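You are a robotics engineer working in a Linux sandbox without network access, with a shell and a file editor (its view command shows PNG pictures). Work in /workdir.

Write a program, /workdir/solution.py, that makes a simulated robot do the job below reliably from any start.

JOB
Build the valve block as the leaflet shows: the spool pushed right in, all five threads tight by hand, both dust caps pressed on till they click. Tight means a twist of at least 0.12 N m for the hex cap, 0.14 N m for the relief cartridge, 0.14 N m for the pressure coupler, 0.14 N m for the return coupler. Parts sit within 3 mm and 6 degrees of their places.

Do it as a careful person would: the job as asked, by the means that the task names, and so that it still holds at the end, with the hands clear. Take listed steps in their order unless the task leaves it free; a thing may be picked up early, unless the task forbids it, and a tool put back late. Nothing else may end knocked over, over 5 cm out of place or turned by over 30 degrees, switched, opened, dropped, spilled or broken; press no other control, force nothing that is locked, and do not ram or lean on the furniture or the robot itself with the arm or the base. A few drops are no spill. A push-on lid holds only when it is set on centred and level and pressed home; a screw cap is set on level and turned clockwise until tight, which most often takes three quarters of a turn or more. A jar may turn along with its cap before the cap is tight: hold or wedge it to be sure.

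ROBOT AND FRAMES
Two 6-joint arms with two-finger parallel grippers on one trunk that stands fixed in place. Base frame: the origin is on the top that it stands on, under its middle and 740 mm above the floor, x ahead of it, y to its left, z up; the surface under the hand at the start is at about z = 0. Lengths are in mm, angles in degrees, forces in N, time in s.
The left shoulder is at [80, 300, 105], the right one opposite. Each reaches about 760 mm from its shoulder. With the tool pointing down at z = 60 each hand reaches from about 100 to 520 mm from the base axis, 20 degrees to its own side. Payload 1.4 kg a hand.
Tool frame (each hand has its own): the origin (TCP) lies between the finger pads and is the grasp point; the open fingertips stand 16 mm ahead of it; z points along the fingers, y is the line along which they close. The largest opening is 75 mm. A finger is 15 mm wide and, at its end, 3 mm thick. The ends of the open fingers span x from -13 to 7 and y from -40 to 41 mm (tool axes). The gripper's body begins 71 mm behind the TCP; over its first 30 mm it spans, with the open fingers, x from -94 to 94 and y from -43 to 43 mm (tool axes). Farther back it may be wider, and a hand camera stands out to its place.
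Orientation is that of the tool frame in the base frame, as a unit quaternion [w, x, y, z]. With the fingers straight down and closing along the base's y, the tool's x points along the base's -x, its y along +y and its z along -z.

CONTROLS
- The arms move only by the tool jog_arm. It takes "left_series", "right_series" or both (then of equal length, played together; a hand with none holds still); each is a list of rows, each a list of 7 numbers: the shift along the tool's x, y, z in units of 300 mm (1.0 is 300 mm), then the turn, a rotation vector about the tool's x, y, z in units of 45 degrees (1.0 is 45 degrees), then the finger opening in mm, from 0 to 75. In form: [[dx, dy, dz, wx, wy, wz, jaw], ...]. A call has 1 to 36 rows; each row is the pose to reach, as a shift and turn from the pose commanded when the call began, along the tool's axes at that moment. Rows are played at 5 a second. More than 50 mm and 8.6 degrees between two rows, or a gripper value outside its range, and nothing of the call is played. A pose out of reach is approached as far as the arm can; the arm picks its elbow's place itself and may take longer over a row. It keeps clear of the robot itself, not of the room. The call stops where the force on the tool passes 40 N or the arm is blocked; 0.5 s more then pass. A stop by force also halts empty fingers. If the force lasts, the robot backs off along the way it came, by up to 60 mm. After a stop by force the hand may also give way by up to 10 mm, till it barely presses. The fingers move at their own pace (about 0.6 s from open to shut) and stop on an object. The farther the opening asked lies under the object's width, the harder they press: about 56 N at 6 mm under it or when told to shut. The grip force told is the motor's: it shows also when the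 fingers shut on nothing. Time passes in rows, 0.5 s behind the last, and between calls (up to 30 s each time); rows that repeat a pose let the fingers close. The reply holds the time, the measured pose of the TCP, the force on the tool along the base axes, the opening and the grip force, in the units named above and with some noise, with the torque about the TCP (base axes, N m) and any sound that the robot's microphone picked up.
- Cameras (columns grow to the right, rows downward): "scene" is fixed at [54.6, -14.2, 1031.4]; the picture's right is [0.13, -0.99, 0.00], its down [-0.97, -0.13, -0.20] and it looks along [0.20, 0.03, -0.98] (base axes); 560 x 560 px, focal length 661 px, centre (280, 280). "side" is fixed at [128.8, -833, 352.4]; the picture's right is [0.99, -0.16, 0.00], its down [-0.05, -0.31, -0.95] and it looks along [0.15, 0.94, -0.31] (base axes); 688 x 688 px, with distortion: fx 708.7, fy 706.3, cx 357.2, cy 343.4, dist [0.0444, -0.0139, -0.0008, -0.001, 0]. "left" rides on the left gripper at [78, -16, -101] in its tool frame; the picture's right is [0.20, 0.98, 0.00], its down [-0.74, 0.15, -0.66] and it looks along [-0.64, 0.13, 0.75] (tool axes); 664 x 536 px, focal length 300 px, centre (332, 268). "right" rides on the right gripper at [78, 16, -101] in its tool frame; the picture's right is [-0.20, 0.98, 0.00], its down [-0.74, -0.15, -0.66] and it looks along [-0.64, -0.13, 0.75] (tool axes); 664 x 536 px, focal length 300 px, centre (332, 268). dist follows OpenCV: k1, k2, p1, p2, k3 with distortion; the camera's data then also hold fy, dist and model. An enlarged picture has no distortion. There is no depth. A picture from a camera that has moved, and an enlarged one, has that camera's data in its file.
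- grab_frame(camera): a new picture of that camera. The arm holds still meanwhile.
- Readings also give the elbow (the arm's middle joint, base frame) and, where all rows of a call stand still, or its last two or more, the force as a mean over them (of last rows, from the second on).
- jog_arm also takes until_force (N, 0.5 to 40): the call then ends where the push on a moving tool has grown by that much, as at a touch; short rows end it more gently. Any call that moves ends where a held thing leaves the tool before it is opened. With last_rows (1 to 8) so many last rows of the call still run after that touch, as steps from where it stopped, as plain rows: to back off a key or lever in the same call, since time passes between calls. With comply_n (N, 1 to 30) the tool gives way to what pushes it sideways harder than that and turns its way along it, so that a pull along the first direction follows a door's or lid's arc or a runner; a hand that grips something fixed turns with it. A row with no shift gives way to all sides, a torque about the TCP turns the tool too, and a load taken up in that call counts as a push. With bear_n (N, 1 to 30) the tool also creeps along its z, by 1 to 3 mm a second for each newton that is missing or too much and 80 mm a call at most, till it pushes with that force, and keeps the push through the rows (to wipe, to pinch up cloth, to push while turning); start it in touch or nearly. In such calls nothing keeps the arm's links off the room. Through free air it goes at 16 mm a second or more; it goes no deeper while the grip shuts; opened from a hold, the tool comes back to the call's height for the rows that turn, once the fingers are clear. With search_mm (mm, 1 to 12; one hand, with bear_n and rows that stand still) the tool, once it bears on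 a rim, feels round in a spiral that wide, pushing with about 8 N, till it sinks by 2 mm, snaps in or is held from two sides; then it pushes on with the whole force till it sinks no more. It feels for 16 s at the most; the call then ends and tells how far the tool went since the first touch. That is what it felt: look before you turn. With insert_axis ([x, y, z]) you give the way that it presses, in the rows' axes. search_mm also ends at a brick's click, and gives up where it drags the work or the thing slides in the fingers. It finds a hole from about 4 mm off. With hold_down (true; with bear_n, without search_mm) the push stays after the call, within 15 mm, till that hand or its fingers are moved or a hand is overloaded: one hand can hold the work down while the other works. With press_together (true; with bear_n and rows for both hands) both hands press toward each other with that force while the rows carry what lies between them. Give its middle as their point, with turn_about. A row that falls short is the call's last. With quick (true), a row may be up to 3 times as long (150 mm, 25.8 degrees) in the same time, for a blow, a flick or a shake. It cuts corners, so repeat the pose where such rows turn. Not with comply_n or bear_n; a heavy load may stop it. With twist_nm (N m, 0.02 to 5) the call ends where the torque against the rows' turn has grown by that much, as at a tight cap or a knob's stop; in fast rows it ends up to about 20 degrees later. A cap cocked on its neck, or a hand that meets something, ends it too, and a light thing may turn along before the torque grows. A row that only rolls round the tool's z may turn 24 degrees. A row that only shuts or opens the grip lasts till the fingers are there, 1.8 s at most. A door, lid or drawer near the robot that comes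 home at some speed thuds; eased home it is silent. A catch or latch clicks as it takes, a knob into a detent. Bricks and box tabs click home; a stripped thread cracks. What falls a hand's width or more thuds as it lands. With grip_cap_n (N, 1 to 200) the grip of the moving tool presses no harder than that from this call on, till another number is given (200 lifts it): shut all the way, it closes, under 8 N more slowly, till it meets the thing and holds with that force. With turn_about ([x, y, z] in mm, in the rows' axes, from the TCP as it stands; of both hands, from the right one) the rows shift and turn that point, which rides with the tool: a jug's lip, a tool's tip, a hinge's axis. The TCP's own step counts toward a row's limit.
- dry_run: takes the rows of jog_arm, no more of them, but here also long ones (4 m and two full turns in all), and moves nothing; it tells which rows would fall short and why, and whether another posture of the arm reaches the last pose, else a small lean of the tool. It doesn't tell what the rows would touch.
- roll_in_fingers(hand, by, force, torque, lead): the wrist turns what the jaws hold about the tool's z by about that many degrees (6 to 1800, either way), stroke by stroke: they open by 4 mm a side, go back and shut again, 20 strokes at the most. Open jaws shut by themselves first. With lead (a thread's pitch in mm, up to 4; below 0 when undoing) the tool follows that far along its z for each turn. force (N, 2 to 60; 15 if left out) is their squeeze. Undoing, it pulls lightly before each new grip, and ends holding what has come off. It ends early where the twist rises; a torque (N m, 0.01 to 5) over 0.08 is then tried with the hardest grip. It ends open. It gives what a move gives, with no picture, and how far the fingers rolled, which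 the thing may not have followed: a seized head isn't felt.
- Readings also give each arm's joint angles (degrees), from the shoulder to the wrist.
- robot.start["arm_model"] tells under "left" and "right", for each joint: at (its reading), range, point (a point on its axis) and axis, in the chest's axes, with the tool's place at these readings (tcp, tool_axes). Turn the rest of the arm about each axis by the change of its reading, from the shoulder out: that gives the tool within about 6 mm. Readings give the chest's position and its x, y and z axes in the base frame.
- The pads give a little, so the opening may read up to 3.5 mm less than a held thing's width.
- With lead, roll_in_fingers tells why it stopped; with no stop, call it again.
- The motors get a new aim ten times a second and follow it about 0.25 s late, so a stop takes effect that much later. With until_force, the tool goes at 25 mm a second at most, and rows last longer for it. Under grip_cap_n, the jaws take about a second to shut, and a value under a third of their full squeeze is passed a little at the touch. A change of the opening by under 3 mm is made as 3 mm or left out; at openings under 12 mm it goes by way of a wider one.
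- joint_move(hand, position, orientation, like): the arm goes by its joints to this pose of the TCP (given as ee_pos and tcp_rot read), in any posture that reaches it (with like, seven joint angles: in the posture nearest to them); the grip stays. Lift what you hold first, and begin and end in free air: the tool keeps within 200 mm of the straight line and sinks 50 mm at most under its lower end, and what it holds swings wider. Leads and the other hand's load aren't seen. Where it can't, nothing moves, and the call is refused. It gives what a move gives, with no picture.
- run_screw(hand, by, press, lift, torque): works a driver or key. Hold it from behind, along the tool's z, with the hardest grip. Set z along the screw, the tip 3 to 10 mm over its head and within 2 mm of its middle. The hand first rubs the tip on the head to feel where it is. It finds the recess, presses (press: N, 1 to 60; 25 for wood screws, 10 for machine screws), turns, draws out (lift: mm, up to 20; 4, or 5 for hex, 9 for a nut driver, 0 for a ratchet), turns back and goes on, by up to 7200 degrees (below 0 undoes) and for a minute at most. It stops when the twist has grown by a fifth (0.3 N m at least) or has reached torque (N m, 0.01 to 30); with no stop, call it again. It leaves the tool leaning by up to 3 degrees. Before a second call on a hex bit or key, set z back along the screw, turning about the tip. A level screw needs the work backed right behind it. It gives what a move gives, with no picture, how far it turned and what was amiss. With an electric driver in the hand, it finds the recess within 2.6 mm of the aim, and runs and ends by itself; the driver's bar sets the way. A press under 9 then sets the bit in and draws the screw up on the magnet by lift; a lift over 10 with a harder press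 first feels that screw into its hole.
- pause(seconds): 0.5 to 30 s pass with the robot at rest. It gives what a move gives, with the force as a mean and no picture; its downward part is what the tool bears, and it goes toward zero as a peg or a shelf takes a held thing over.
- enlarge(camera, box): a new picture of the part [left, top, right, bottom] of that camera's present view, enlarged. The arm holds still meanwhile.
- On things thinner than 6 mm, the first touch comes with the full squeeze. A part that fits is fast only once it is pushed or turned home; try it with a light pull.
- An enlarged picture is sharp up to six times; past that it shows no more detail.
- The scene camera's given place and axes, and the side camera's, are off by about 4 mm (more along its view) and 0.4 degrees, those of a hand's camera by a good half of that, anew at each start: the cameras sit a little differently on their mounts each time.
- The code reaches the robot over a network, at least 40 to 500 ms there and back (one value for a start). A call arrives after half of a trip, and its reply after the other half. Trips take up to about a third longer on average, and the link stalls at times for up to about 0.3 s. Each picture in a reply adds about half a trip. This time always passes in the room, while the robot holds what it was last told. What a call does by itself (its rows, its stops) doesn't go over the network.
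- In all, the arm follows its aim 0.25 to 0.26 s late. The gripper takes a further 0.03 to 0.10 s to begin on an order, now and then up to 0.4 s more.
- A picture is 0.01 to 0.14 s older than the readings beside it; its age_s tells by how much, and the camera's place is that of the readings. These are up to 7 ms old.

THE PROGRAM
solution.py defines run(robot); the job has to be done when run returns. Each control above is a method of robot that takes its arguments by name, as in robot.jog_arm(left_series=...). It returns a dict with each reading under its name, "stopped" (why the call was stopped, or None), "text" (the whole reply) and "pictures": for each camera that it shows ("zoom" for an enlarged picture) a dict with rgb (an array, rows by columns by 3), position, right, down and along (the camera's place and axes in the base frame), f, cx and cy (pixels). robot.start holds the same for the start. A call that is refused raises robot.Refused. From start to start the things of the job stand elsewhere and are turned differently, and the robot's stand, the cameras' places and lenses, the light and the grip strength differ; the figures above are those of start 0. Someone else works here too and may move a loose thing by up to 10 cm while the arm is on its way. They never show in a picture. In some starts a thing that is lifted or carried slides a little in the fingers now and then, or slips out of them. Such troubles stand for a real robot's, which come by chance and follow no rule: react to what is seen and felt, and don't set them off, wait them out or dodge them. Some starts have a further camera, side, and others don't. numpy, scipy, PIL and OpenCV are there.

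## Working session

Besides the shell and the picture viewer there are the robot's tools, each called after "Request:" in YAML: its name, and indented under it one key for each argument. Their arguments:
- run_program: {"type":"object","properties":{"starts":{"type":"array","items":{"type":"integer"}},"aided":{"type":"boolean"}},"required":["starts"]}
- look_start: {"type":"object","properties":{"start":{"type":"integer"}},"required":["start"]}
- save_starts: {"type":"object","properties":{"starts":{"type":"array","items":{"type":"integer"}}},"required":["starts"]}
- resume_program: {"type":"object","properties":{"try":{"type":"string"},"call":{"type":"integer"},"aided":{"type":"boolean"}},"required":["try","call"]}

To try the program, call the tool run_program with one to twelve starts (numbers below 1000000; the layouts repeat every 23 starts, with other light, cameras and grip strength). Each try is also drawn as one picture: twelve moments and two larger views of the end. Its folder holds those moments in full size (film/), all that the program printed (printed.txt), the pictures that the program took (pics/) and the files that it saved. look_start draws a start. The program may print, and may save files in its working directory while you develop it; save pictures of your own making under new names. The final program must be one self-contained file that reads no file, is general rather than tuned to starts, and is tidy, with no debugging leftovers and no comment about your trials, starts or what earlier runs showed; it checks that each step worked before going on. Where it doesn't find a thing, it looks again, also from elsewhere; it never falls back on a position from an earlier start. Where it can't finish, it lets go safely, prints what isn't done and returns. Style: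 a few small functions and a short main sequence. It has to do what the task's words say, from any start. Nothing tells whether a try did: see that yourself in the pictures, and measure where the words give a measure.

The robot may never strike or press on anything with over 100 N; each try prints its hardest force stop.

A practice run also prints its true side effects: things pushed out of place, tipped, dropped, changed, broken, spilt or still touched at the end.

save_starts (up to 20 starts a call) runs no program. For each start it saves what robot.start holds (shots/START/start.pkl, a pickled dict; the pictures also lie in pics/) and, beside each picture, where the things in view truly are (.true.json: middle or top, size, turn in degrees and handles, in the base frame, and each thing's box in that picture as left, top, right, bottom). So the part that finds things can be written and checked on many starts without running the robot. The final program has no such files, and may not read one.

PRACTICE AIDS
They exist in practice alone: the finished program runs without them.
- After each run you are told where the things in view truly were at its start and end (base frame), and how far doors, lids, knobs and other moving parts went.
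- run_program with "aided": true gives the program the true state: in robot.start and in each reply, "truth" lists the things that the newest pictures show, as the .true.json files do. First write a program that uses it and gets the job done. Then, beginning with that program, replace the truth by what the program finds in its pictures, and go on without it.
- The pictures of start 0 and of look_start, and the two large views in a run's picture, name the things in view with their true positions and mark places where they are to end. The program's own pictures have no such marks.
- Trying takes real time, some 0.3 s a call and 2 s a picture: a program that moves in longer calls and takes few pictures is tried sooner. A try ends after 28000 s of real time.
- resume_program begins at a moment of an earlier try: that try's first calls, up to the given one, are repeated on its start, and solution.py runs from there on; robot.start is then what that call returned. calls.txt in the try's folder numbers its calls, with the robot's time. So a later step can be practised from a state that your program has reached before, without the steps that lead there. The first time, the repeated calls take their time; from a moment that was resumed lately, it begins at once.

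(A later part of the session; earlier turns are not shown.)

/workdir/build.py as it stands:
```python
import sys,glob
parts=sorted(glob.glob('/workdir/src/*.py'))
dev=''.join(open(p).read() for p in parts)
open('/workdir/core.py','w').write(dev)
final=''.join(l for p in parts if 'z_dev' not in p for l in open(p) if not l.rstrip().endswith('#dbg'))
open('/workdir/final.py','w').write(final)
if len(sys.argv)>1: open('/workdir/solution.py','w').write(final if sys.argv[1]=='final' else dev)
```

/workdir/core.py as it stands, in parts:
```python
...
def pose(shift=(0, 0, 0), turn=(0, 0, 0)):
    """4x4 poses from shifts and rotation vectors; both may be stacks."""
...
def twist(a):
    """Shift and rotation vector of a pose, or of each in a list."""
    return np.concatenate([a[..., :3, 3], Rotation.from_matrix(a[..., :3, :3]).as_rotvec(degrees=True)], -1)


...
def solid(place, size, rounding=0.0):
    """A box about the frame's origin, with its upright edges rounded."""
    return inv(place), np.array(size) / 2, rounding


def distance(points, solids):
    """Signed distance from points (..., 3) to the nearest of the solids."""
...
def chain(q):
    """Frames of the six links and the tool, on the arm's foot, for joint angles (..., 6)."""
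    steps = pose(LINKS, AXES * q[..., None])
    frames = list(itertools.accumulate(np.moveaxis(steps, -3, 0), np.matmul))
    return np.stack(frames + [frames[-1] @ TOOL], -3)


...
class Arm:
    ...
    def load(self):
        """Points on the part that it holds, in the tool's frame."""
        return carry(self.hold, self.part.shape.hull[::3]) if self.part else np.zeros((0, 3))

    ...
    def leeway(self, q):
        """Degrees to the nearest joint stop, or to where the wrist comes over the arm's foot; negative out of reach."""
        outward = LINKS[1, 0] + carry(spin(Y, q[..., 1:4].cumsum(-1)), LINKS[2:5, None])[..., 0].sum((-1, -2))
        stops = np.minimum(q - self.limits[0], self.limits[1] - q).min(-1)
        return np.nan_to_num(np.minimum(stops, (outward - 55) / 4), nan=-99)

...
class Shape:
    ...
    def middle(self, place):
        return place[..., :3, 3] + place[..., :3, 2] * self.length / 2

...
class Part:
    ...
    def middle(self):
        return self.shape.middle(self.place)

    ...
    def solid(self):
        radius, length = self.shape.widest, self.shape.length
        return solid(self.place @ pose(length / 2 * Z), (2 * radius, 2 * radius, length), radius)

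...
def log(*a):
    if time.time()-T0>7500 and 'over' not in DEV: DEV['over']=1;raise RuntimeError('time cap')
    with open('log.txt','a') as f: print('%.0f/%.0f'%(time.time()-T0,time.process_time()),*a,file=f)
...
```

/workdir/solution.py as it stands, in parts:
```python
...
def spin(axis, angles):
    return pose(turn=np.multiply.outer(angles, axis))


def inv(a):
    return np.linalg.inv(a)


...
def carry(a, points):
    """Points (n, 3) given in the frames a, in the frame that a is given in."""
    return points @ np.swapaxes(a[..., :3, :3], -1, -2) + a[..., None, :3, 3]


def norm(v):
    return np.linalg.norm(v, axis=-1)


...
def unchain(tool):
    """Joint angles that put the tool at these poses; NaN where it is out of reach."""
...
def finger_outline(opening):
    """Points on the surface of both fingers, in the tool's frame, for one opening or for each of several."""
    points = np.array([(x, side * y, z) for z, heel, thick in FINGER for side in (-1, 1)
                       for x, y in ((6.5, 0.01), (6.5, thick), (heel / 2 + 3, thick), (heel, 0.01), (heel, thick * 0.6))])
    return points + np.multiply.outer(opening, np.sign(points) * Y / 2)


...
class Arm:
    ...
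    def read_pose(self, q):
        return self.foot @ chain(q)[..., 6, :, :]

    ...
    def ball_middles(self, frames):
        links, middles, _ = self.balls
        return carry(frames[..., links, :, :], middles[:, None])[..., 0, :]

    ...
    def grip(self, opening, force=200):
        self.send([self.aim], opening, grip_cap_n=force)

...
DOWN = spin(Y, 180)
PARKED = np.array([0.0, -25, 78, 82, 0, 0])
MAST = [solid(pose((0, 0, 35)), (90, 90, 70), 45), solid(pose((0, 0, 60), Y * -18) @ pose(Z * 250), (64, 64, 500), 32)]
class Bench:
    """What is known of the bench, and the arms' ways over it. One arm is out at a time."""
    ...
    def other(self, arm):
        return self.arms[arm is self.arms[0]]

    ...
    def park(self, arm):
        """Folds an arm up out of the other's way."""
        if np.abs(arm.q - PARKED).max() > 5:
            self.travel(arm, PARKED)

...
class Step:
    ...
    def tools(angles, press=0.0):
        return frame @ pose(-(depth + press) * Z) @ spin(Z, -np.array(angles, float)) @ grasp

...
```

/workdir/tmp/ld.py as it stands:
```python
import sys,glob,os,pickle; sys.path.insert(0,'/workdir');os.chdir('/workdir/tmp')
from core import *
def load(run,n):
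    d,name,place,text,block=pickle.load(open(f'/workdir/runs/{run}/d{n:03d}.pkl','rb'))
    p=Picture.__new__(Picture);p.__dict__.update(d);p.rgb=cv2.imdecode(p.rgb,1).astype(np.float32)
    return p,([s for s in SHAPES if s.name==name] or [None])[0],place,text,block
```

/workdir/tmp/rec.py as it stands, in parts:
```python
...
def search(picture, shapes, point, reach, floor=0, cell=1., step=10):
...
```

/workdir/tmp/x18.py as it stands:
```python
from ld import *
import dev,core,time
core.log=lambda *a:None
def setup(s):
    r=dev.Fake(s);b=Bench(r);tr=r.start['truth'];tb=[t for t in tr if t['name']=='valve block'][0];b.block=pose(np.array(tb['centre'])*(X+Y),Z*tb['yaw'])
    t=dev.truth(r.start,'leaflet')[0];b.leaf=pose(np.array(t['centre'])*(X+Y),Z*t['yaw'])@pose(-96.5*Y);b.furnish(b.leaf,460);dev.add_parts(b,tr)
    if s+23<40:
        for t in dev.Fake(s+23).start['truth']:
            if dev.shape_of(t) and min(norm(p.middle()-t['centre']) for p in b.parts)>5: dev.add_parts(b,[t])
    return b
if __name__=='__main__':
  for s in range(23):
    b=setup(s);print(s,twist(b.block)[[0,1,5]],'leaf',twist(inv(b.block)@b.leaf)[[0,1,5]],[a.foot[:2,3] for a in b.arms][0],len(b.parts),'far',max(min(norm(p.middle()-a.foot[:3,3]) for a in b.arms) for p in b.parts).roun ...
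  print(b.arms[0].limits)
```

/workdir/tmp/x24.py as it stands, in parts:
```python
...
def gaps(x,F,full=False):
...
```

```bash
cd /workdir/tmp; cat > x26.py <<'E'
from x24 import *
x=np.load('box.npy');H='fing heel body neck cam stalk wrist'.split();T='foot link0 upper mbase mast'.split()
for f in sorted(glob.glob('/workdir/runs/019_*/log.txt')):
    last=None;prev=False
    for l in open(f,errors='ignore'):
        if '!! lag' in l:
            v=np.array([float(t) for t in re.findall(r'-?\d+\.\d*',l.split('lag')[1])]).reshape(3,6);d=v[0]-v[1]
            if np.abs(d).max()>3.5 and (last is None or np.abs(np.abs(d).max()-last)>2.5):
                res=[]
                for m in (1,np.array([-1,1,1,1,-1,-1])):
                    g=gaps(x,pose((60,-300,0))@chain(v[1:2]*m),True)[...,0];i,j=np.unravel_index(g.argmin(),g.shape);res.append((round(float(g.min())),H[i],T[j]))
                print(f[-11:-8],l.split()[0],v[1],d,res,round(float(arms['right'].leeway(v[1]))))
            last=np.abs(d).max()
E
python3 x26.py | cut -c1-190 | head -90
```

```text
123 1294/131 [50.3 22.2 88.1 70.8  1.1 46.5] [-0.7 -0.5  0.7  0.2 -0.1  5.4] [(159, 'cam', 'mast'), (144, 'cam', 'upper')] 17
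125 661/84 [101.8  10.9 122.   81.7   1.4  39. ] [ 8.7  1.3  2.8 -0.4  2.2 -3.8] [(-12, 'wrist', 'mast'), (4, 'fing', 'foot')] 6
127 1609/132 [-59.6   2.2 111.3  61.6   1.8  75. ] [-0.9 -0.6  0.6  0.9 -0.3  7.7] [(143, 'heel', 'foot'), (112, 'heel', 'mbase')] 26
127 2498/156 [ 64.5  17.3  89.2  71.3  -0.6 -73. ] [-0.7  0.7 -1.   0.2  0.5  3.8] [(126, 'heel', 'mbase'), (185, 'neck', 'upper')] 17
127 2823/192 [ 90.1 -32.1 151.7  17.    4.2   3.4] [ 0.4  3.4  3.4 -5.8  0.   0.7] [(-11, 'fing', 'mbase'), (9, 'cam', 'foot')] 23
127 2945/209 [ 31.3  14.   72.4  87.5 -25.7  60.6] [-4.6 -2.4  1.6 -5.3 10.5  9. ] [(151, 'body', 'upper'), (138, 'cam', 'upper')] 0
127 3138/254 [ -6.  -22.9  75.9  82.   -5.7  -2.1] [ 6.4 -1.5  1.6 -0.3  5.3  2.5] [(93, 'cam', 'upper'), (95, 'cam', 'upper')] 6
127 3195/257 [ -7.4 -24.5  76.9  82.   -6.7  -3.1] [ 7.  -1.1  0.6 -0.3  6.3  3.5] [(92, 'cam', 'upper'), (95, 'cam', 'upper')] 6
127 3378/284 [ -6.5 -24.2  76.9  82.2  -6.4  -3.1] [ 6.9 -1.4  0.6  0.1  6.   3.5] [(91, 'cam', 'upper'), (95, 'cam', 'upper')] 6
127 3421/292 [ -7.3 -24.6  77.1  82.   -6.4  -2.9] [ 6.9 -1.   0.4  0.3  6.   3.3] [(92, 'cam', 'upper'), (95, 'cam', 'upper')] 6
127 3522/309 [ -7.6 -24.4  76.9  82.4  -6.4  -3.2] [ 7.2 -1.2  0.6 -0.1  6.   3.6] [(91, 'cam', 'upper'), (94, 'cam', 'upper')] 6
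127 3618/319 [ -7.2 -24.2  77.1  82.1  -6.2  -2.7] [ 6.8 -1.4  1.4 -0.4  5.8  3.1] [(92, 'cam', 'upper'), (95, 'cam', 'upper')] 6
127 3661/321 [-78.2   1.2 124.6  77.7   7.6  17.6] [-9.7  3.5  5.9 -1.1  1.1  2.6] [(14, 'fing', 'foot'), (11, 'cam', 'upper')] 10
127 3664/321 [ -6.8 -24.2  76.6  82.5  -5.8  -2.9] [ 7.2 -1.4  1.9 -0.8  6.2  3.3] [(91, 'cam', 'upper'), (94, 'cam', 'upper')] 6
127 3669/321 [-81.    4.1 126.2  75.5  -9.1 -40. ] [ -0.8   2.6   3.    5.3  -1.3 -13.2] [(4, 'fing', 'foot'), (4, 'fing', 'foot')] 12
127 3673/321 [ -6.8 -24.2  76.9  82.4  -5.8  -2.9] [ 7.2 -1.4  1.6 -0.7  6.2  3.3] [(91, 'cam', 'upper'), (94, 'cam', 'upper')] 6
127 3678/321 [-110.9   13.6  122.8   78.     7.2   25. ] [-1.8  0.7  3.5  3.8  0.8  9.9] [(23, 'fing', 'foot'), (-8, 'wrist', 'mast')] 10
127 3690/322 [-64.6  64.9  27.8  70.3  49.4 -98.1] [ 0.2 -3.7  2.8 -2.5  1.4 -1.1] [(177, 'wrist', 'upper'), (177, 'wrist', 'upper')] 18
127 3719/327 [ -7.1 -23.3  76.6  82.   -6.8  -2.6] [ 7.5 -1.1  0.9 -0.3  6.4  3. ] [(92, 'cam', 'upper'), (95, 'cam', 'upper')] 6
127 3772/346 [ 89.7 -24.7 145.2  16.    6.1   5.8] [  1.3   4.    7.8 -12.6   1.6   1.3] [(-8, 'fing', 'mbase'), (38, 'cam', 'foot')] 30
127 3776/346 [-12.8 -23.4  76.6  82.1 -11.1  -5. ] [ 6.4 -1.4  0.9 -0.4  5.6  2.7] [(91, 'cam', 'upper'), (96, 'cam', 'upper')] 6
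127 3917/380 [ -7.2 -23.8  75.9  82.8  -6.8  -3.3] [ 7.6 -1.8  1.6 -0.5  6.4  3.7] [(90, 'cam', 'upper'), (94, 'cam', 'upper')] 5
127 4011/396 [ -6.7 -24.2  76.6  82.3  -6.6  -3.1] [ 7.1 -1.4  0.9  0.   6.2  3.5] [(91, 'cam', 'upper'), (94, 'cam', 'upper')] 6
127 4056/404 [ -6.1 -23.6  76.8  81.7  -5.3  -2.7] [ 6.5 -0.8  0.7  0.   5.7  2.3] [(93, 'cam', 'upper'), (96, 'cam', 'upper')] 6
127 4145/411 [ -7.  -24.2  77.   81.9  -6.1  -2.9] [ 6.6 -1.4  0.5 -0.2  5.7  3.3] [(92, 'cam', 'upper'), (95, 'cam', 'upper')] 6
127 4235/421 [ 90.9 -28.8 149.   13.5   7.3   5.6] [  1.5   3.8   8.9 -14.    2.3   1.9] [(-10, 'fing', 'mbase'), (27, 'cam', 'foot')] 26
127 4240/421 [-12.3 -23.8  77.2  81.8 -10.8  -4.9] [ 6.2 -1.3  0.8  0.   5.4  2.4] [(91, 'cam', 'upper'), (96, 'cam', 'upper')] 6
127 4386/461 [ -6.5 -25.3  79.1  81.2  -5.9  -2.7] [ 6.9 -0.3 -1.6  1.1  5.5  3.1] [(93, 'cam', 'upper'), (95, 'cam', 'upper')] 7
127 4440/474 [ -7.4 -24.6  78.1  81.3  -6.4  -3. ] [ 7.  -1.  -0.6  0.8  6.   3.4] [(93, 'cam', 'upper'), (96, 'cam', 'upper')] 7
127 4533/487 [ -6.8 -25.3  78.2  81.1  -5.3  -2.8] [ 6.4 -0.3 -0.7  0.6  5.7  2.4] [(94, 'cam', 'upper'), (96, 'cam', 'upper')] 7
127 4560/489 [  43.3  -15.2   99.7   74.    14.8 -109.3] [3.6 0.9 0.7 1.3 1.9 2.1] [(154, 'body', 'upper'), (153, 'body', 'upper')] 9
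127 4576/490 [ -8.5 -25.1  78.3  81.3  -6.8  -3.9] [ 8.1 -0.5 -0.8  1.   7.   4.3] [(92, 'cam', 'upper'), (96, 'cam', 'upper')] 7
127 4651/494 [-45.8   7.9 125.7  80.3  17.5  40.4] [-5.1  4.   4.7 -0.5  1.9  4.1] [(11, 'fing', 'foot'), (10, 'fing', 'foot')] 8
127 4685/506 [ 95.7 -28.  148.   15.5  12.3   8. ] [-4.8 -0.8  1.1 -4.  -4.6 -2.9] [(-16, 'fing', 'mbase'), (28, 'cam', 'foot')] 27
127 4690/507 [ 95.7 -28.1 148.   15.5  12.3   8. ] [ -4.4   4.2  10.3 -18.8  -3.6  -1.6] [(-15, 'fing', 'mbase'), (28, 'cam', 'foot')] 27
128 1945/137 [-55.9  22.8  81.   70.1   0.1 -70.4] [-0.7  0.5 -0.9  0.5  0.4  3.9] [(182, 'wrist', 'upper'), (165, 'cam', 'mast')] 18
128 4229/519 [-80.8   2.9 124.4  80.4  -2.2  16. ] [-10.5   3.4   5.9  -0.3   1.1   1.4] [(7, 'fing', 'foot'), (6, 'fing', 'foot')] 8
128 4614/608 [ 68.6   4.2 126.1  81.7  -5.6  46.9] [ 0.9  7.1  5.2  0.5  7.7 -1.7] [(4, 'fing', 'foot'), (4, 'fing', 'foot')] 6
128 4622/608 [-31.4 -26.3  81.5  85.2 -24.4 -11. ] [31.   0.7 -4.  -2.9 24.8 10.6] [(78, 'cam', 'upper'), (88, 'cam', 'upper')] 3
128 5004/712 [-11.4 -26.7  79.5  81.1  -8.8  -3.4] [11.8  1.1 -2.   1.2  9.2  3.8] [(92, 'cam', 'upper'), (96, 'cam', 'upper')] 7
128 5034/714 [ 69.7   9.4 123.9  84.3  -9.9  15.7] [ 0.5  4.8  1.5 -0.9  2.8 -4.5] [(0, 'fing', 'foot'), (0, 'fing', 'foot')] 4
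128 5039/714 [-14.1 -28.7  77.4  83.7  -8.2  -4.2] [13.7  3.1  0.1 -2.   8.6  3.8] [(87, 'cam', 'upper'), (91, 'cam', 'upper')] 4
128 5310/799 [-68.8  62.1  21.   75.9  34.4 -78.7] [-1.  -2.   6.7 -3.5  0.  -0.5] [(169, 'body', 'upper'), (171, 'body', 'upper')] 12
128 5675/895 [  5.9 -25.1  76.9  82.3   4.6   2.4] [-5.5 -0.5  0.6 -0.6 -4.4 -2. ] [(94, 'cam', 'upper'), (92, 'cam', 'upper')] 6
128 5691/895 [  5.9 -25.7  76.8  82.2   5.    2.1] [-6.3  0.1  0.7 -0.5 -4.6 -2.5] [(94, 'cam', 'upper'), (92, 'cam', 'upper')] 6
128 5992/966 [  5.  -24.8  78.1  81.7   3.6   1.4] [-5.4  0.4  0.4  0.  -4.  -1.8] [(94, 'cam', 'upper'), (93, 'cam', 'upper')] 6
128 6056/972 [  9.8 -24.2  76.5  82.3   6.7   2.5] [-9.4 -1.4  1.   0.  -6.9 -2.1] [(94, 'cam', 'upper'), (92, 'cam', 'upper')] 6
128 6075/973 [ -4.6 -26.4  76.8  82.6  -1.3  -0.6] [ 4.2  0.8  0.7 -0.3  1.7  0.2] [(92, 'cam', 'upper'), (93, 'cam', 'upper')] 5
129 1467/137 [-54.6  -3.  116.3  59.3  -0.6  51.4] [-0.9 -0.4  0.6  1.2 -0.6  5.3] [(120, 'heel', 'foot'), (118, 'heel', 'foot')] 29
129 2043/167 [-4.9 -4.8 52.5 86.2  4.1  6.9] [  5.3 -20.8  26.   -3.9  -4.5  -7.3] [(88, 'cam', 'upper'), (83, 'cam', 'upper')] 2
131 122/9 [ 55.9  53.2  23.8  76.6 -40.1 -25.8] [-0.2  0.1  1.2  6.9 -0.5  0.5] [(114, 'cam', 'upper'), (141, 'cam', 'upper')] 11
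131 1626/181 [-19.9 -27.7  86.1  77.4 -18.2  -4.3] [19.5  2.1 -8.6  4.9 18.6  4.7] [(94, 'cam', 'upper'), (99, 'cam', 'upper')] 11
131 1791/221 [ -5.7 -25.5  78.1  80.9  -4.9  -2.5] [ 6.1 -0.1 -0.6  0.8  5.3  2.1] [(94, 'cam', 'upper'), (97, 'cam', 'upper')] 7
131 2005/250 [ -6.1 -25.9  79.2  81.1  -4.8  -2.8] [ 5.7  0.3 -0.7  1.2  5.2  2.4] [(93, 'cam', 'upper'), (96, 'cam', 'upper')] 7
131 2098/279 [ -5.9 -25.5  78.2  81.   -4.3  -2.3] [ 5.5 -0.1 -0.7  0.7  4.7  2.7] [(94, 'cam', 'upper'), (96, 'cam', 'upper')] 7
131 2435/342 [-47.7 -15.4 135.8  71.5  24.4  49.4] [-18.2   2.3   1.1   0.4   2.4   1.5] [(3, 'fing', 'foot'), (3, 'fing', 'foot')] 16
131 2437/342 [ -5.1 -25.7  78.1  81.4  -4.4  -1.9] [ 5.5  0.1 -0.6  0.9  4.8  2.3] [(93, 'cam', 'upper'), (95, 'cam', 'upper')] 7
131 2614/372 [ -5.9 -25.6  78.8  81.1  -5.1  -2.4] [ 5.5  0.  -0.3  1.2  4.7  2.8] [(93, 'cam', 'upper'), (96, 'cam', 'upper')] 7
132 1409/132 [-48.9  15.6  97.2  70.2  -0.8   6.3] [-1.1 -0.7  0.4 -0.2  0.1  6.2] [(99, 'cam', 'upper'), (96, 'cam', 'upper')] 18
133 1753/140 [ 31.7   2.4 112.7  67.2  -2.6   6.7] [-1.2 -0.6  0.5 -0.5  0.6  5.7] [(71, 'cam', 'upper'), (67, 'cam', 'upper')] 21
133 1820/143 [110.8  -5.8 144.1  76.2  47.4 -46.2] [-15.5 -14.6 -18.9  -1.8 -40.4 -49.8] [(-4, 'heel', 'foot'), (-4, 'heel', 'foot')] 12
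133 2851/219 [-49.4  69.2  15.7  62.2  33.6  47.1] [-0.6 -2.6  6.7 -3.7  0.7 -0.1] [(187, 'neck', 'upper'), (190, 'wrist', 'upper')] 14
134 1700/131 [68.5 40.3 59.  79.3 -1.7 14.3] [-1.  -0.7  0.8 -0.4 -0.2  6.4] [(114, 'cam', 'upper'), (106, 'cam', 'upper')] 9
136 640/92 [  6.  -25.7  78.7  80.3   3.8   3.1] [-5.6  0.1 -0.2  2.  -4.2 -2.7] [(98, 'cam', 'upper'), (95, 'cam', 'upper')] 8
136 666/93 [  5.6 -25.5  77.7  80.9   4.3   3.1] [-6.  -0.1 -0.2  0.8 -4.7 -2.7] [(97, 'cam', 'upper'), (95, 'cam', 'upper')] 7
136 747/98 [ 98.1   7.5 123.8  80.3  -8.  -19. ] [30.3 -2.2  4.4  2.1 -5.  -4. ] [(-12, 'wrist', 'mast'), (11, 'fing', 'foot')] 8
136 750/98 [ 98.7   7.4 123.9  80.2  -8.2 -19.3] [20.4 -1.6  5.9  1.  -7.6 -5.7] [(-13, 'wrist', 'mast'), (11, 'fing', 'foot')] 8
136 1421/125 [-67.1  15.2  96.6  68.3  -0.4  42.8] [-1.1 -0.4  0.5  0.1  0.1  6.5] [(163, 'heel', 'foot'), (99, 'heel', 'mbase')] 20
136 3143/228 [121.5 -21.  112.1  87.4  10.1 -63.4] [-121.9   -4.6  -34.6   -5.7  -10.5   63.8] [(33, 'wrist', 'mast'), (72, 'fing', 'link0')] 1
136 3497/293 [115.2  -5.5  45.5 -16.1 -32.2  -7. ] [-107.   -18.6   30.6   91.1   30.2    6.8] [(118, 'cam', 'mast'), (237, 'wrist', 'upper')] 20
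136 3500/294 [115.2  -5.5  45.5 -16.1 -32.2  -7. ] [-115.6  -20.1   33.    98.4   32.6    7.4] [(118, 'cam', 'mast'), (237, 'wrist', 'upper')] 20
136 3584/296 [-95.    8.1 122.8  82.9  -0.2 -41.4] [-9.3  4.   4.2 -0.2  0.6 -3.9] [(7, 'fing', 'foot'), (-10, 'wrist', 'mast')] 5
136 3596/296 [ 66.2   0.1 126.   77.6  -2.1  40.5] [12.8  4.7  9.3 -1.1 -1.2  8.2] [(5, 'fing', 'foot'), (5, 'fing', 'foot')] 10
136 4216/326 [-69.2  -8.7 128.9  75.6   7.3 -18.8] [-9.7  1.   2.9 -4.2 -1.6  2.9] [(3, 'cam', 'upper'), (5, 'fing', 'foot')] 12
136 4228/328 [-83.5 -20.9 133.3  70.2   0.7 -19.7] [-3.  -2.4  4.1 -3.5 -1.4 -1.4] [(-5, 'cam', 'upper'), (4, 'fing', 'foot')] 18
136 4233/328 [-82.4 -19.6 132.7  70.4   0.9 -19.8] [ -4.8  -0.6  11.9 -13.3  -1.9  -2. ] [(-4, 'cam', 'upper'), (4, 'fing', 'foot')] 18
136 4245/330 [-73.4  -8.8 129.   73.9   7.6 -17.3] [-0.9 -3.   4.9 -3.   0.  -7.3] [(2, 'fing', 'foot'), (2, 'fing', 'foot')] 14
136 4249/330 [-73.7  -6.8 129.2  71.7   7.5 -14.1] [ -0.9  -0.6  10.9 -10.7  -0.5 -10.7] [(0, 'fing', 'foot'), (-3, 'fing', 'foot')] 16
136 4330/339 [ 21.2  34.9  97.1  65.5  30.1 -59.9] [ 1.5 -2.8 -0.4 -0.1 -5.9  0.1] [(158, 'cam', 'upper'), (178, 'body', 'upper')] 22
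136 4336/339 [ 20.9  36.   97.7  65.   33.4 -60.5] [ 1.8 -3.6 -1.6 -0.4 -9.2  0. ] [(157, 'cam', 'upper'), (178, 'body', 'upper')] 23
136 4525/350 [ 48.1 -17.  139.6  74.    5.  -14.2] [ 0.  -2.6 -7.3  9.1 -0.2 -0.1] [(-19, 'cam', 'upper'), (-10, 'fing', 'foot')] 14
136 4902/432 [ -6.1 -24.8  78.3  81.8  -3.   -1.5] [ 5.7 -0.8 -0.8  0.5  3.4  1.1] [(93, 'cam', 'upper'), (94, 'cam', 'upper')] 6
136 5248/439 [ -7.1 -24.3  76.3  83.1  -3.8  -1.7] [ 7.5 -1.3  1.2 -0.8  4.2  1.3] [(90, 'cam', 'upper'), (92, 'cam', 'upper')] 5
136 5389/481 [ -6.8 -24.2  76.3  82.7  -3.3  -1.2] [ 7.2 -1.4  1.2 -0.7  3.7  1.6] [(92, 'cam', 'upper'), (93, 'cam', 'upper')] 5
136 5419/487 [ 24.3   2.  101.3  83.2  20.5 -38.3] [ 4.1  0.3  1.7 -1.   2.1  0.4] [(89, 'cam', 'upper'), (121, 'body', 'upper')] 5
136 5450/493 [ -7.3 -24.1  76.2  82.8  -4.6  -1.4] [ 7.7 -1.5  1.3 -1.1  4.2  1.8] [(91, 'cam', 'upper'), (93, 'cam', 'upper')] 5
136 5459/494 [ -7.  -24.2  76.5  82.8  -4.   -1.3] [ 7.4 -1.4  2.  -1.1  4.4  1.7] [(91, 'cam', 'upper'), (93, 'cam', 'upper')] 5
136 5477/498 [ -7.  -24.2  76.6  82.8  -4.   -1.3] [ 7.4 -1.4  1.9 -1.1  4.4  1.7] [(91, 'cam', 'upper'), (93, 'cam', 'upper')] 5
136 5573/508 [-117.3   -4.7  128.7   73.7   -6.   -30.4] [-5.8  1.5  3.2  2.8  0.7 -8.8] [(2, 'fing', 'foot'), (-7, 'wrist', 'mast')] 14
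136 5612/510 [ 83.5   4.9 123.7  81.5   4.4  44.7] [ 7.6 -0.3  4.  -0.2 -2.   2.3] [(7, 'fing', 'foot'), (8, 'fing', 'foot')] 6
```

```bash
cd /workdir/tmp; cat > x27.py <<'E'
from x18 import *
for s in range(23):
    b=setup(s);G=[solid(np.eye(4),(86,86,130))]+[solid(a.foot,(68,208,116)) for a in b.arms]
    out=[]
    for p in b.parts:
        d=[distance(p.middle()[None],[g])[0] for g in G]
        if min(d)<90: out.append('%s %s %s d=%d'%(p.shape.name[:6],p.middle().round(),'MLR'[np.argmin(d)],min(d)))
    print(s,b.arms[0].foot[:2,3],twist(b.block)[[0,1,5]],out)
E
python3 x27.py; cat ../dev.py
```

```text
0 [ 60. 300.] [275.  30. -90.] ['red du [174. 306.   9.] L d=80']
1 [ 60. 300.] [275.  30. -90.] ['poppet [ 138. -124.    9.] R d=84', 'red du [147. 377.   9.] L d=53']
2 [ 60. 300.] [275.  80. -90.] ['spring [145. 125.   8.] L d=87', 'red du [137. 390.   9.] L d=43']
3 [ 60. 300.] [275.  30. -90.] ['poppet [157. 141.   9.] L d=83', 'relief [127.   1.  13.] M d=83', 'blue d [145. 280.  11.] L d=51']
4 [ 60. 300.] [225.  80. -90.] ['poppet [109.  18.   9.] M d=66', 'spool [ 175. -168.   23.] R d=85', 'red du [164. 406.   9.] L d=70']
5 [ 60. 300.] [275. -70. -90.] ['hex ca [168. 187.  10.] L d=74', 'pressu [ 144. -227.   12.] R d=50', 'return [ 135. -137.   14.] R d=71']
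6 [ 60. 300.] [ 275. -270.  -90.] ['return [  95. -461.   14.] R d=57']
7 [ 60. 300.] [275. -70. -90.] ['poppet [181. 223.   9.] L d=87', 'return [ 113. -145.   14.] R d=54', 'red du [72. 97.  9.] M d=61', 'blue d [109. 162.  11.] L d=37']
8 [ 60. 300.] [275. -70. -90.] ['pressu [ 152. -209.   12.] R d=58']
9 [ 60. 300.] [275. -70. -90.] ['poppet [172. 217.   9.] L d=78', 'spring [156. 153.   8.] L d=75']
10 [ 60. 300.] [275.  30. -90.] ['spring [145. 286.   8.] L d=51', 'return [ 178. -370.   14.] R d=84', 'red du [154. 327.   9.] L d=60']
11 [ 60. 300.] [275. -70. -90.] ['red du [123. 157.   9.] L d=48', 'blue d [135. 207.  11.] L d=41']
12 [ 60. 300.] [275.  30. -90.] ['poppet [172. 253.   9.] L d=78', 'relief [  80. -122.   13.] R d=74', 'pressu [ 79. -37.  12.] M d=36', 'red du [147. 420.   9.] L d=55']
13 [ 60. 300.] [275.  30. -90.] ['red du [141. 283.   9.] L d=47']
14 [ 60. 300.] [275.  80. -90.] ['red du [149. 250.   9.] L d=55']
15 [ 60. 300.] [520.  25.   0.] []
16 [ 60. 300.] [225. 180. -90.] ['spring [ 78. 483.   8.] L d=79', 'relief [70. 81. 13.] M d=46', 'red du [ 16. 443.   9.] L d=40']
17 [ 60. 300.] [275.  30. -90.] ['spring [162. 228.   8.] L d=68', 'pressu [122.  41.  12.] M d=79', 'return [ 131. -131.   14.] R d=74', 'red du [170. 311.   9.] L d=76']
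18 [ 60. 300.] [ 275. -170.  -90.] ['poppet [ 149. -338.    9.] R d=55', 'spring [ 175. -225.    8.] R d=81', 'red du [ 68. 119.   9.] L d=77']
19 [ 60. 300.] [225.  80. -90.] ['poppet [128. 229.   9.] L d=34', 'spool [ 175. -168.   23.] R d=85', 'relief [119.  18.  13.] M d=76', 'return [  62. -132.   14.] R d=64', 'red du [-12. 292.   9.] L d=38', 'blue d [143. 466.  11.] L d=79']
20 [ 60. 300.] [275. 130. -90.] ['return [  65. -105.   14.] M d=65', 'red du [142. 292.   9.] L d=48']
21 [ 60. 300.] [225. -20. -90.] ['spool [ 175. -268.   23.] R d=81', 'return [  57. -136.   14.] R d=60', 'red du [ 41. 178.   9.] L d=18']
22 [ 60. 300.] [275.  80. -90.] ['poppet [148. 430.   9.] L d=59', 'relief [ 155. -160.   13.] R d=70', 'red du [141. 281.   9.] L d=47', 'blue d [146. 353.  11.] L d=52']
import sys,pickle,time
from core import *
np.set_printoptions(precision=2,suppress=True,linewidth=220)
T0=time.time()
def log(*a):
    with open('log.txt','a') as f: print('%6.1f'%(time.time()-T0),*a,file=f)
def truth(r,name): return [t for t in r['truth'] if t['name']==name]
def setup(robot):
    b=Bench(robot);t=truth(robot.start,'valve block')[0]
    b.block=pose(np.array(t['centre'])*(X+Y),Z*t['yaw'])
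    t=truth(robot.start,'leaflet')[0];b.leaflet=pose(np.array(t['centre'])*(X+Y),Z*t['yaw'])@pose(-96.5*Y)
    return b
def shape_of(t):
    n=t['name']
    if n=='dust cap': return RED_CAP if t['size'][2]<20 else BLUE_CAP
    return {'poppet':POPPET,'poppet spring':SPRING,'hex cap':HEX_CAP,'relief cartridge':CARTRIDGE,'pressure coupler':PRESSURE,'return coupler':RETURN,'control spool':SPOOL}.get(n)
def truth_poses(t):
    s=shape_of(t)
    return [pose(t['centre'])@spin(Z,t['yaw'])@spin(X,k*t['tilt'])@pose(-s.length/2*Z) for k in ((1,-1) if t['tilt']>3 else (1,))]
def draw(p,shape=None,place=None,text='',path=None):
    im=(255*(p.rgb/255)**.75).astype(np.uint8)[:,:,::-1].copy()
    if shape is not None:
        for u in outline(p,shape,place)[1]: cv2.circle(im,tuple((u*16).round().astype(int)),20,(255,0,255),-1,cv2.LINE_AA,4)
    cv2.putText(im,text,(5,im.shape[0]-10),0,.8,(0,255,255),2)
    if path: cv2.imwrite(path,im)
    return im
def sheet(ims,path,cols=4,w=480):
    ims=[cv2.resize(i,(w,int(w*536/664)),interpolation=cv2.INTER_AREA) for i in ims];ims+=[ims[0]*0]*(-len(ims)%cols)
    cv2.imwrite(path,np.vstack([np.hstack(ims[i:i+cols]) for i in range(0,len(ims),cols)]))
class Fake:
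    class Refused(Exception): pass
    def __init__(s,n):
        s.start=pickle.load(open(f'/workdir/shots/{n}/start.pkl','rb'))
        import json,glob
        tr={}
        for f in sorted(glob.glob(f'/workdir/shots/{n}/pics/*.true.json')):
            for t in [v for v in json.load(open(f)).values() if isinstance(v,list)][0]: tr[(t['name'],tuple(t['centre']))]=t
        s.start['truth']=list(tr.values())
    def joint_move(s,**k): return s.start
def add_parts(b,things):
    for t in things:
        if shape_of(t): p=Part(shape_of(t),truth_poses(t)[0]);p.truth=t;b.parts.append(p)
def port(b,n): return b.block@pose((*PORTS[n][:2],60))
def load_survey(run):
    import glob
    things,block,leaflet=pickle.load(open(f'/workdir/runs/{run}/things.pkl','rb'));pics=[]
    for f in sorted(glob.glob(f'/workdir/runs/{run}/s???.pkl')):
        p,tag,extra=pickle.load(open(f,'rb'));p.rgb=cv2.imdecode(p.rgb,1).astype(np.float32);pics.append((p,tag,extra))
    return things,block,leaflet,pics
```

```bash
cd /workdir; python3 build.py dev; cat >> solution.py <<'E'

def run(robot):
    b=Bench(robot);DEV['b']=b
    for a in b.arms: b.park(a)
    seed=int(abs(robot.start['right_joint angles'][1]*1000+robot.start['left_ee_pos'][2]*10+time.time()*1000))%100000;R=np.random.default_rng(seed)
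    OP=32.
    for a in b.arms: a.grip(OP)
    TR=[solid(pose((6,0,105)),(92,50,70)),solid(pose((0,0,139)),(78,50,324))]
    def selfgap(arm,q):
        frames=arm.foot@chain(q);fingers=carry(frames[:,6],finger_outline(OP));links,_,radii=arm.balls
        balls=arm.ball_middles(frames);hand=links>=3
        pts=np.concatenate([fingers,balls[:,hand]],1);r=np.r_[np.zeros(fingers.shape[1]),radii[hand]]
        o=b.other(arm);fo=o.foot@chain(PARKED)
        S=[solid(np.eye(4),(84,80,130)),MAST[1]]+[solid(a.foot,(68,208,116)) for a in b.arms]+[(t[0]@inv(fo[k]),t[1],0) for k,t in enumerate(TR)]
        g=np.min([distance(pts,S)]+[distance(carry(inv(frames[:,k]),pts),[t]) for k,t in enumerate(TR)],0)-r
        return g.min(1),(pts[...,2]-r).min(1)
    out=[];t0=time.time()
    for it in range(900):
        arm=b.arms[it%2];kind=it//2%5
        for _ in range(50):
            n=300;az,tilt,roll=R.uniform(0,(360,55,360),(n,3)).T;tools=spin(Z,az)@spin(Y,tilt)@spin(Z,roll)@DOWN
            c=arm.foot[:3,3] if kind<3 else b.other(arm).foot[:3,3] if kind<4 else 0*X
            tools[:,:3,3]=c+np.c_[R.uniform(-80,160,n),R.uniform(-200,200,n),R.uniform(10,50,n)]
            q=unchain(inv(arm.foot)@tools);q=q[arm.leeway(q)>3]
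            if not len(q): continue
            g,f=selfgap(arm,q);q=q[(g>-22)&(g<-6)&(f>-8)]
            if not len(q): continue
            qb=q[0];qa=qb+R.normal(0,7,(200,6));qa=qa[arm.leeway(qa)>3]
            if not len(qa): continue
            g,f=selfgap(arm,qa);qa=qa[(g>(55 if kind==3 else 22))&(f>0)]
            if len(qa): break
        else: continue
        qa=qa[norm(qa-qb).argmin()]
        path=np.vstack([np.linspace(arm.aim,qa,9)[1:],np.linspace(qa,qb,29)[1:]])
        steps=inv(arm.read_pose(arm.aim))@arm.read_pose(path)
        rows=[[*row,OP] for row in (twist(steps)/([300]*3+[45]*3)).tolist()]
        try: r=robot.dry_run(**{arm.name+'_series':rows})
        except robot.Refused as e: log(e);continue
        out.append((arm.name,OP,path,r.get(arm.name+' hand would fall short'),kind,b.other(arm).q))
        if time.time()-t0>500: break
    pickle.dump(out,open('dry.pkl','wb'));log(len(out),robot.pause(seconds=.5)['time'])
E
```

```text
(no output)
```

Request:
run_program:
  starts: [123,124,125,127]
  aided: true

```text
start 123: the program ran to its end; ended at 113 s after 843 calls; force stops 0; side effects: none; picture: runs/022_start123/film.png
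truly, at the start (base frame, mm): poppet middle [374.0, 251.0, 9.0], turned -174.0 degrees; poppet spring middle [184.0, -29.0, 8.0], turned -178.0 degrees; poppet middle [360.0, -70.0, 9.0], turned 36.0 degrees; poppet spring middle [295.0, -186.0, 8.0], turned -103.0 degrees; control spool middle [225.0, -318.0, 23.0], turned 180.0 degrees; hex cap middle [430.0, 202.0, 10.0], turned -106.0 degrees; hex cap middle [384.0, -6.0, 10.0], turned 116.0 degrees; relief cartridge middle [148.0, 59.0, 13.0], turned 126.0 degrees; pressure coupler middle [152.0, -209.0, 12.0], turned 44.0 degrees; return coupler middle [278.0, -368.0, 14.0], turned -177.0 degrees; dust cap middle [215.0, 272.0, 9.0], turned 24.0 degrees; dust cap middle [407.0, 303.0, 11.0], turned 80.0 degrees; leaflet middle [556.0, -138.0, 133.0], turned -79.0 degrees; valve block middle [275.0, -70.0, 34.0], turned -90.0 degrees; seal box middle [703.0, 345.0, 30.0], turned -100.0 degrees; seal box middle [695.0, 480.0, 30.0], turned -94.0 degrees
truly, at the end (base frame, mm): poppet middle [374.0, 251.0, 9.0], turned -174.0 degrees; poppet spring middle [184.0, -29.0, 8.0], turned -178.0 degrees; poppet middle [360.0, -70.0, 9.0], turned 36.0 degrees; poppet spring middle [295.0, -186.0, 8.0], turned -103.0 degrees; control spool middle [225.0, -318.0, 23.0], turned 180.0 degrees; hex cap middle [430.0, 202.0, 10.0], turned -106.0 degrees; hex cap middle [384.0, -6.0, 10.0], turned 116.0 degrees; relief cartridge middle [148.0, 59.0, 13.0], turned 126.0 degrees; pressure coupler middle [152.0, -209.0, 12.0], turned 44.0 degrees; return coupler middle [278.0, -368.0, 14.0], turned -177.0 degrees; dust cap middle [215.0, 272.0, 9.0], turned 24.0 degrees; dust cap middle [407.0, 303.0, 11.0], turned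 80.0 degrees; valve block middle [275.0, -70.0, 34.0], turned -90.0 degrees; leaflet middle [556.0, -138.0, 133.0], turned -79.0 degrees

start 124: the program ran to its end; ended at 168 s after 747 calls; force stops 0; side effects: none; picture: runs/022_start124/film.png
truly, at the start (base frame, mm): poppet middle [172.0, 217.0, 9.0], turned 157.0 degrees; poppet spring middle [364.0, -70.0, 8.0], turned -88.0 degrees; poppet middle [213.0, 43.0, 9.0], turned 82.0 degrees; poppet spring middle [156.0, 153.0, 8.0], turned -32.0 degrees; control spool middle [225.0, -318.0, 23.0], turned 180.0 degrees; hex cap middle [420.0, 156.0, 10.0], turned 16.0 degrees; hex cap middle [384.0, 57.0, 10.0], turned -5.0 degrees; relief cartridge middle [259.0, 49.0, 13.0], turned -70.0 degrees; pressure coupler middle [159.0, -107.0, 12.0], turned -101.0 degrees; return coupler middle [292.0, -428.0, 14.0], turned -85.0 degrees; dust cap middle [192.0, 294.0, 9.0], turned -108.0 degrees; dust cap middle [271.0, 318.0, 11.0], turned -180.0 degrees; valve block middle [275.0, -70.0, 34.0], turned -90.0 degrees; seal box middle [703.0, 345.0, 30.0], turned -100.0 degrees; leaflet middle [600.0, -21.0, 133.0], turned -91.0 degrees; seal box middle [695.0, 480.0, 30.0], turned -94.0 degrees
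truly, at the end (base frame, mm): poppet middle [172.0, 217.0, 9.0], turned 157.0 degrees; poppet spring middle [364.0, -70.0, 8.0], turned -88.0 degrees; poppet middle [213.0, 43.0, 9.0], turned 82.0 degrees; poppet spring middle [156.0, 153.0, 8.0], turned -32.0 degrees; control spool middle [225.0, -318.0, 23.0], turned 180.0 degrees; hex cap middle [420.0, 156.0, 10.0], turned 16.0 degrees; hex cap middle [384.0, 57.0, 10.0], turned -5.0 degrees; relief cartridge middle [259.0, 49.0, 13.0], turned -70.0 degrees; pressure coupler middle [159.0, -107.0, 12.0], turned -101.0 degrees; return coupler middle [292.0, -428.0, 14.0], turned -85.0 degrees; dust cap middle [192.0, 294.0, 9.0], turned -108.0 degrees; dust cap middle [271.0, 318.0, 11.0], turned -180.0 degrees; valve block middle [275.0, -70.0, 34.0], turned -90.0 degrees

start 125: the program ran to its end; ended at 126 s after 786 calls; force stops 0; side effects: none; picture: runs/022_start125/film.png
truly, at the start (base frame, mm): poppet middle [282.0, 148.0, 7.0], turned -146.0 degrees; poppet spring middle [145.0, 286.0, 8.0], turned 23.0 degrees; poppet middle [263.0, 387.0, 9.0], turned 28.0 degrees; poppet spring middle [392.0, 231.0, 8.0], turned 9.0 degrees; control spool middle [225.0, -218.0, 23.0], turned 180.0 degrees; hex cap middle [325.0, 252.0, 18.0], turned -90.0 degrees; hex cap middle [388.0, 129.0, 10.0], turned 75.0 degrees; relief cartridge middle [155.0, -123.0, 13.0], turned 97.0 degrees; pressure coupler middle [439.0, -213.0, 12.0], turned -36.0 degrees; return coupler middle [178.0, -370.0, 14.0], turned -20.0 degrees; dust cap middle [154.0, 327.0, 9.0], turned -135.0 degrees; dust cap middle [359.0, 294.0, 11.0], turned 175.0 degrees; leaflet middle [550.0, 99.0, 133.0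], turned -80.0 degrees; valve block middle [275.0, 30.0, 34.0], turned -90.0 degrees; seal box middle [703.0, 445.0, 30.0], turned -100.0 degrees; carton middle [695.0, -480.0, 55.0], turned -89.0 degrees
truly, at the end (base frame, mm): poppet middle [282.0, 148.0, 7.0], turned -146.0 degrees; poppet spring middle [145.0, 286.0, 8.0], turned 23.0 degrees; poppet middle [263.0, 387.0, 9.0], turned 28.0 degrees; poppet spring middle [392.0, 231.0, 8.0], turned 9.0 degrees; control spool middle [225.0, -218.0, 23.0], turned 180.0 degrees; hex cap middle [325.0, 252.0, 18.0], turned -90.0 degrees; hex cap middle [388.0, 129.0, 10.0], turned 75.0 degrees; relief cartridge middle [155.0, -123.0, 13.0], turned 97.0 degrees; pressure coupler middle [439.0, -213.0, 12.0], turned -36.0 degrees; return coupler middle [178.0, -370.0, 14.0], turned -20.0 degrees; dust cap middle [154.0, 327.0, 9.0], turned -135.0 degrees; dust cap middle [359.0, 294.0, 11.0], turned 175.0 degrees; valve block middle [275.0, 30.0, 34.0], turned -90.0 degrees; leaflet middle [550.0, 99.0, 133.0], turned -80.0 degrees

start 127: the program ran to its end; ended at 264 s after 606 calls; force stops 0; side effects: none; picture: runs/022_start127/film.png
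truly, at the start (base frame, mm): poppet middle [335.0, 387.0, 9.0], turned 172.0 degrees; poppet spring middle [314.0, 430.0, 8.0], turned -158.0 degrees; poppet middle [172.0, 253.0, 9.0], turned -41.0 degrees; poppet spring middle [337.0, 308.0, 8.0], turned 114.0 degrees; control spool middle [225.0, -218.0, 23.0], turned 180.0 degrees; hex cap middle [411.0, 166.0, 10.0], turned 103.0 degrees; hex cap middle [428.0, 112.0, 10.0], turned -52.0 degrees; relief cartridge middle [80.0, -122.0, 13.0], turned 22.0 degrees; pressure coupler middle [79.0, -37.0, 12.0], turned -7.0 degrees; return coupler middle [136.0, -4.0, 14.0], turned 171.0 degrees; dust cap middle [147.0, 420.0, 9.0], turned 98.0 degrees; dust cap middle [385.0, 320.0, 11.0], turned -125.0 degrees; valve block middle [275.0, 30.0, 34.0], turned -90.0 degrees; leaflet middle [573.0, 19.0, 133.0], turned -89.0 degrees; seal box middle [703.0, 445.0, 30.0], turned -100.0 degrees; carton middle [695.0, -480.0, 55.0], turned -89.0 degrees
truly, at the end (base frame, mm): poppet middle [335.0, 387.0, 9.0], turned 172.0 degrees; poppet spring middle [314.0, 430.0, 8.0], turned -158.0 degrees; poppet middle [172.0, 253.0, 9.0], turned -41.0 degrees; poppet spring middle [337.0, 308.0, 8.0], turned 114.0 degrees; control spool middle [225.0, -218.0, 23.0], turned 180.0 degrees; hex cap middle [411.0, 166.0, 10.0], turned 103.0 degrees; hex cap middle [428.0, 112.0, 10.0], turned -52.0 degrees; relief cartridge middle [80.0, -122.0, 13.0], turned 22.0 degrees; pressure coupler middle [79.0, -37.0, 12.0], turned -7.0 degrees; return coupler middle [136.0, -4.0, 14.0], turned 171.0 degrees; dust cap middle [147.0, 420.0, 9.0], turned 98.0 degrees; dust cap middle [385.0, 320.0, 11.0], turned -125.0 degrees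; valve block middle [275.0, 30.0, 34.0], turned -90.0 degrees
```

```bash
cd /workdir/tmp; cat > x28.py <<'E'
from x18 import *
import re,glob,pickle,collections
D=[d for f in glob.glob('/workdir/runs/022_*/dry.pkl') for d in pickle.load(open(f,'rb'))]
M=np.array([-1,1,1,1,-1,-1]);B=[];Fr=[];why=collections.Counter()
for name,op,path,txt,kind,oq in D:
    path=path*(1 if name=='right' else M)
    if txt is None: Fr.append((path[-1],kind));why[kind,'free']+=1;continue
    m=re.search(r'\(row (\d+): ([^;]*); short by ([\d.]+)',txt);k=int(m[1])-1;why[kind,m[2][:32],k>=9]+=1
    if 'meet' in m[2] and k>=9: B.append(((path[k]+path[k-1])/2,kind,float(m[3])))
fr=lambda L:pose((60,-300,0))@chain(np.array([l[0] for l in L]))
FB,FF=fr(B),fr(Fr);KB=np.array([b[1] for b in B])
t=np.linspace(0,1,6);E=np.unique(np.array([np.roll((s,a,c),k) for s in t for a in(0,1) for c in(0,1) for k in range(3)]),axis=0)
hand=[(6,(-23,16,-20),(9,24,14)),(6,(-84,16,-72),(10,36,-31)),(6,(-96,-50,-90),(7,50,-58)),(6,(-75,-34,-190),(-17,26,-95)),(6,(57,6,-130),(99,31,-102)),(6,(-10,-6,-124),(73,20,-108)),(3,(-102,-32,34),(35,35,103))]
trunk=[('foot',(-34,-104,-50),(34,104,58)),(0,(-40,-25,70),(52,25,140)),(1,(-40,-25,-23),(38,25,300)),('w',(-43,-40,-50),(41,42,65)),('m',(-16,-16,0),(26,16,500)),('of',(-34,-104,-50),(34,104,58)),('o0',(-40,-25,70),(52,25,140)),('o1',(-40,-25,-23),(38,25,300))]
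x0=np.array([[h[1],h[2]] for h in hand+trunk],float).ravel();x0=np.r_[x0,-20]
OF=pose((60,300,0))@chain(PARKED)
def gaps(x,F,full=False):
    bx=x[:-1].reshape(-1,2,3);out=[]
    for i,(l,_,_) in enumerate(hand):
        p=bx[i,0]+E*(bx[i,1]-bx[i,0])
        if i<2: p=np.vstack([p,p*(1,-1,1)])
        p=carry(F[:,l],p).astype(np.float32);row=[]
        for j,(f,_,_) in enumerate(trunk):
            T={'foot':pose((60,-300,0)),'w':np.eye(4),'m':pose((0,0,60),Y*x[-1]),'of':pose((60,300,0)),'o0':OF[0],'o1':OF[1]}[f] if isinstance(f,str) else F[:,f]
            lo,hi=bx[len(hand)+j];d=np.abs(carry(inv(T).astype(np.float32),p)-((lo+hi)/2).astype(np.float32))-((hi-lo)/2).astype(np.float32)
            a,bb,c=d[...,0],d[...,1],d[...,2]
            row.append((np.sqrt(np.maximum(a,0)**2+np.maximum(bb,0)**2+np.maximum(c,0)**2)+np.minimum(np.maximum(np.maximum(a,bb),c),0)).min(1))
        out.append(row)
    out=np.array(out);return out if full else out.min((0,1))
if __name__=='__main__':
  for k in sorted(why,key=str): print(k,why[k])
  G=gaps(x0,FB,True);g=G.reshape(-1,len(FB));H='fing heel body neck cam stalk wrist'.split();T='foot link0 upper mbase mast ofoot olink0 oupper'.split()
  for k in np.unique(g.argmin(0)):
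      m=g.argmin(0)==k
      if m.sum()>3: print(H[k//len(T)],T[k%len(T)],m.sum(),np.quantile(g[k,m],[.05,.25,.5,.75,.95]))
  print('free',np.quantile(gaps(x0,FF),[0,.02,.1,.25,.5]))
E
python3 x28.py
```

```text
(0, "the arm would meet the robot's b", False) 53
(0, "the arm would meet the robot's b", True) 485
(0, 'free') 34
(0, 'joint 1 at its end (1 is at the ', False) 1
(0, 'joint 4 at its end (1 is at the ', False) 2
(0, 'joint 4, 6 at its end (1 is at t', False) 3
(0, 'joint 6 at its end (1 is at the ', False) 14
(1, "the arm would meet the robot's b", False) 52
(1, "the arm would meet the robot's b", True) 483
(1, 'free') 31
(1, 'joint 4 at its end (1 is at the ', False) 7
(1, 'joint 4, 6 at its end (1 is at t', False) 2
(1, 'joint 6 at its end (1 is at the ', False) 17
(2, "the arm would meet the robot's b", False) 55
(2, "the arm would meet the robot's b", True) 476
(2, 'free') 36
(2, 'joint 4 at its end (1 is at the ', False) 9
(2, 'joint 4, 6 at its end (1 is at t', False) 2
(2, 'joint 6 at its end (1 is at the ', False) 14
(3, "the arm can't take that pose fro", True) 1
(3, "the arm would meet the robot's b", False) 40
(3, "the arm would meet the robot's b", True) 272
(3, 'free') 41
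(3, 'joint 4 at its end (1 is at the ', False) 16
(3, 'joint 4 at its end (1 is at the ', True) 1
(3, 'joint 4, 6 at its end (1 is at t', False) 1
(3, 'joint 6 at its end (1 is at the ', False) 5
(3, 'the arm would meet the other arm', False) 52
(3, 'the arm would meet the other arm', True) 161
(4, "the arm would meet the robot's b", False) 144
(4, "the arm would meet the robot's b", True) 336
(4, 'free') 63
(4, 'joint 4 at its end (1 is at the ', False) 7
(4, 'joint 4, 6 at its end (1 is at t', False) 1
(4, 'joint 6 at its end (1 is at the ', False) 12
(4, 'the arm would meet the other arm', False) 8
(4, 'the arm would meet the other arm', True) 17
fing foot 406 [-8.82 -4.81 -1.98  0.8   4.86]
fing mbase 51 [-7.7  -4.64 -1.87  2.94  5.5 ]
fing ofoot 176 [-7.58 -3.03 -0.77  1.57  7.14]
fing olink0 7 [ 0.52  2.18  4.64 14.74 28.26]
fing oupper 14 [-6.   -2.44  0.77  3.93 21.41]
heel foot 174 [-5.64 -2.99 -0.72  1.8   5.55]
heel upper 23 [-3.16 -2.39 -0.71  0.67  1.93]
heel mbase 54 [-10.35  -5.    -1.83   0.82   3.92]
heel mast 5 [-5.75 -3.32 -2.57  0.8   1.35]
heel ofoot 61 [-10.78  -7.34  -2.41   3.08   7.44]
heel olink0 6 [-4.31 -2.97 -1.86 -0.61  1.99]
heel oupper 12 [-8.12 -6.5  -1.93  2.76  5.59]
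body foot 77 [-8.2  -5.77 -2.98 -0.95  3.91]
body link0 67 [-4.28 -2.    0.24  1.72  4.97]
body upper 222 [-7.   -4.   -2.23 -0.06  5.47]
body mbase 31 [-10.82  -6.8   -4.11  -2.32   4.69]
body mast 20 [-3.37 -0.94  0.03  3.69  7.17]
body ofoot 15 [-6.34 -2.33  2.37  4.12  7.67]
body olink0 17 [-7.11 -2.76 -0.54 -0.02  6.77]
body oupper 36 [-7.73 -4.18 -1.41  4.36  6.17]
neck link0 4 [-4.81 -2.85 -0.84  0.96  2.43]
neck upper 7 [-7.44 -6.21 -3.91 -1.47  1.28]
cam foot 44 [-6.03 -2.68 -0.78  2.01  5.57]
cam link0 109 [-4.14 -1.56  0.48  3.57  5.79]
cam upper 273 [-4.76 -1.45  0.5   3.73  6.89]
cam mbase 15 [-10.69  -9.41  -5.68  -1.99   3.84]
cam mast 42 [-5.95 -2.45 -0.13  1.73  7.53]
cam ofoot 13 [-9.35 -2.62 -1.48  1.01  7.32]
cam olink0 6 [-6.24 -5.05 -2.44  3.89 10.79]
cam oupper 16 [-4.95 -3.73 -0.8   0.37  8.25]
stalk link0 34 [-3.54 -1.1   1.    3.12  5.72]
stalk upper 59 [-5.27 -2.88 -0.66  1.92  9.81]
stalk mast 7 [-13.06 -10.81  -7.33  -3.6   -2.13]
wrist upper 4 [-4.07 -2.19 -1.01 -0.32  0.39]
wrist mast 49 [-12.82 -10.26  -5.13   1.47  18.47]
wrist oupper 67 [-14.71  -8.8   -4.61  -0.33   7.23]
free [-14.09 -11.98  -7.1   -4.63  -2.22]
```

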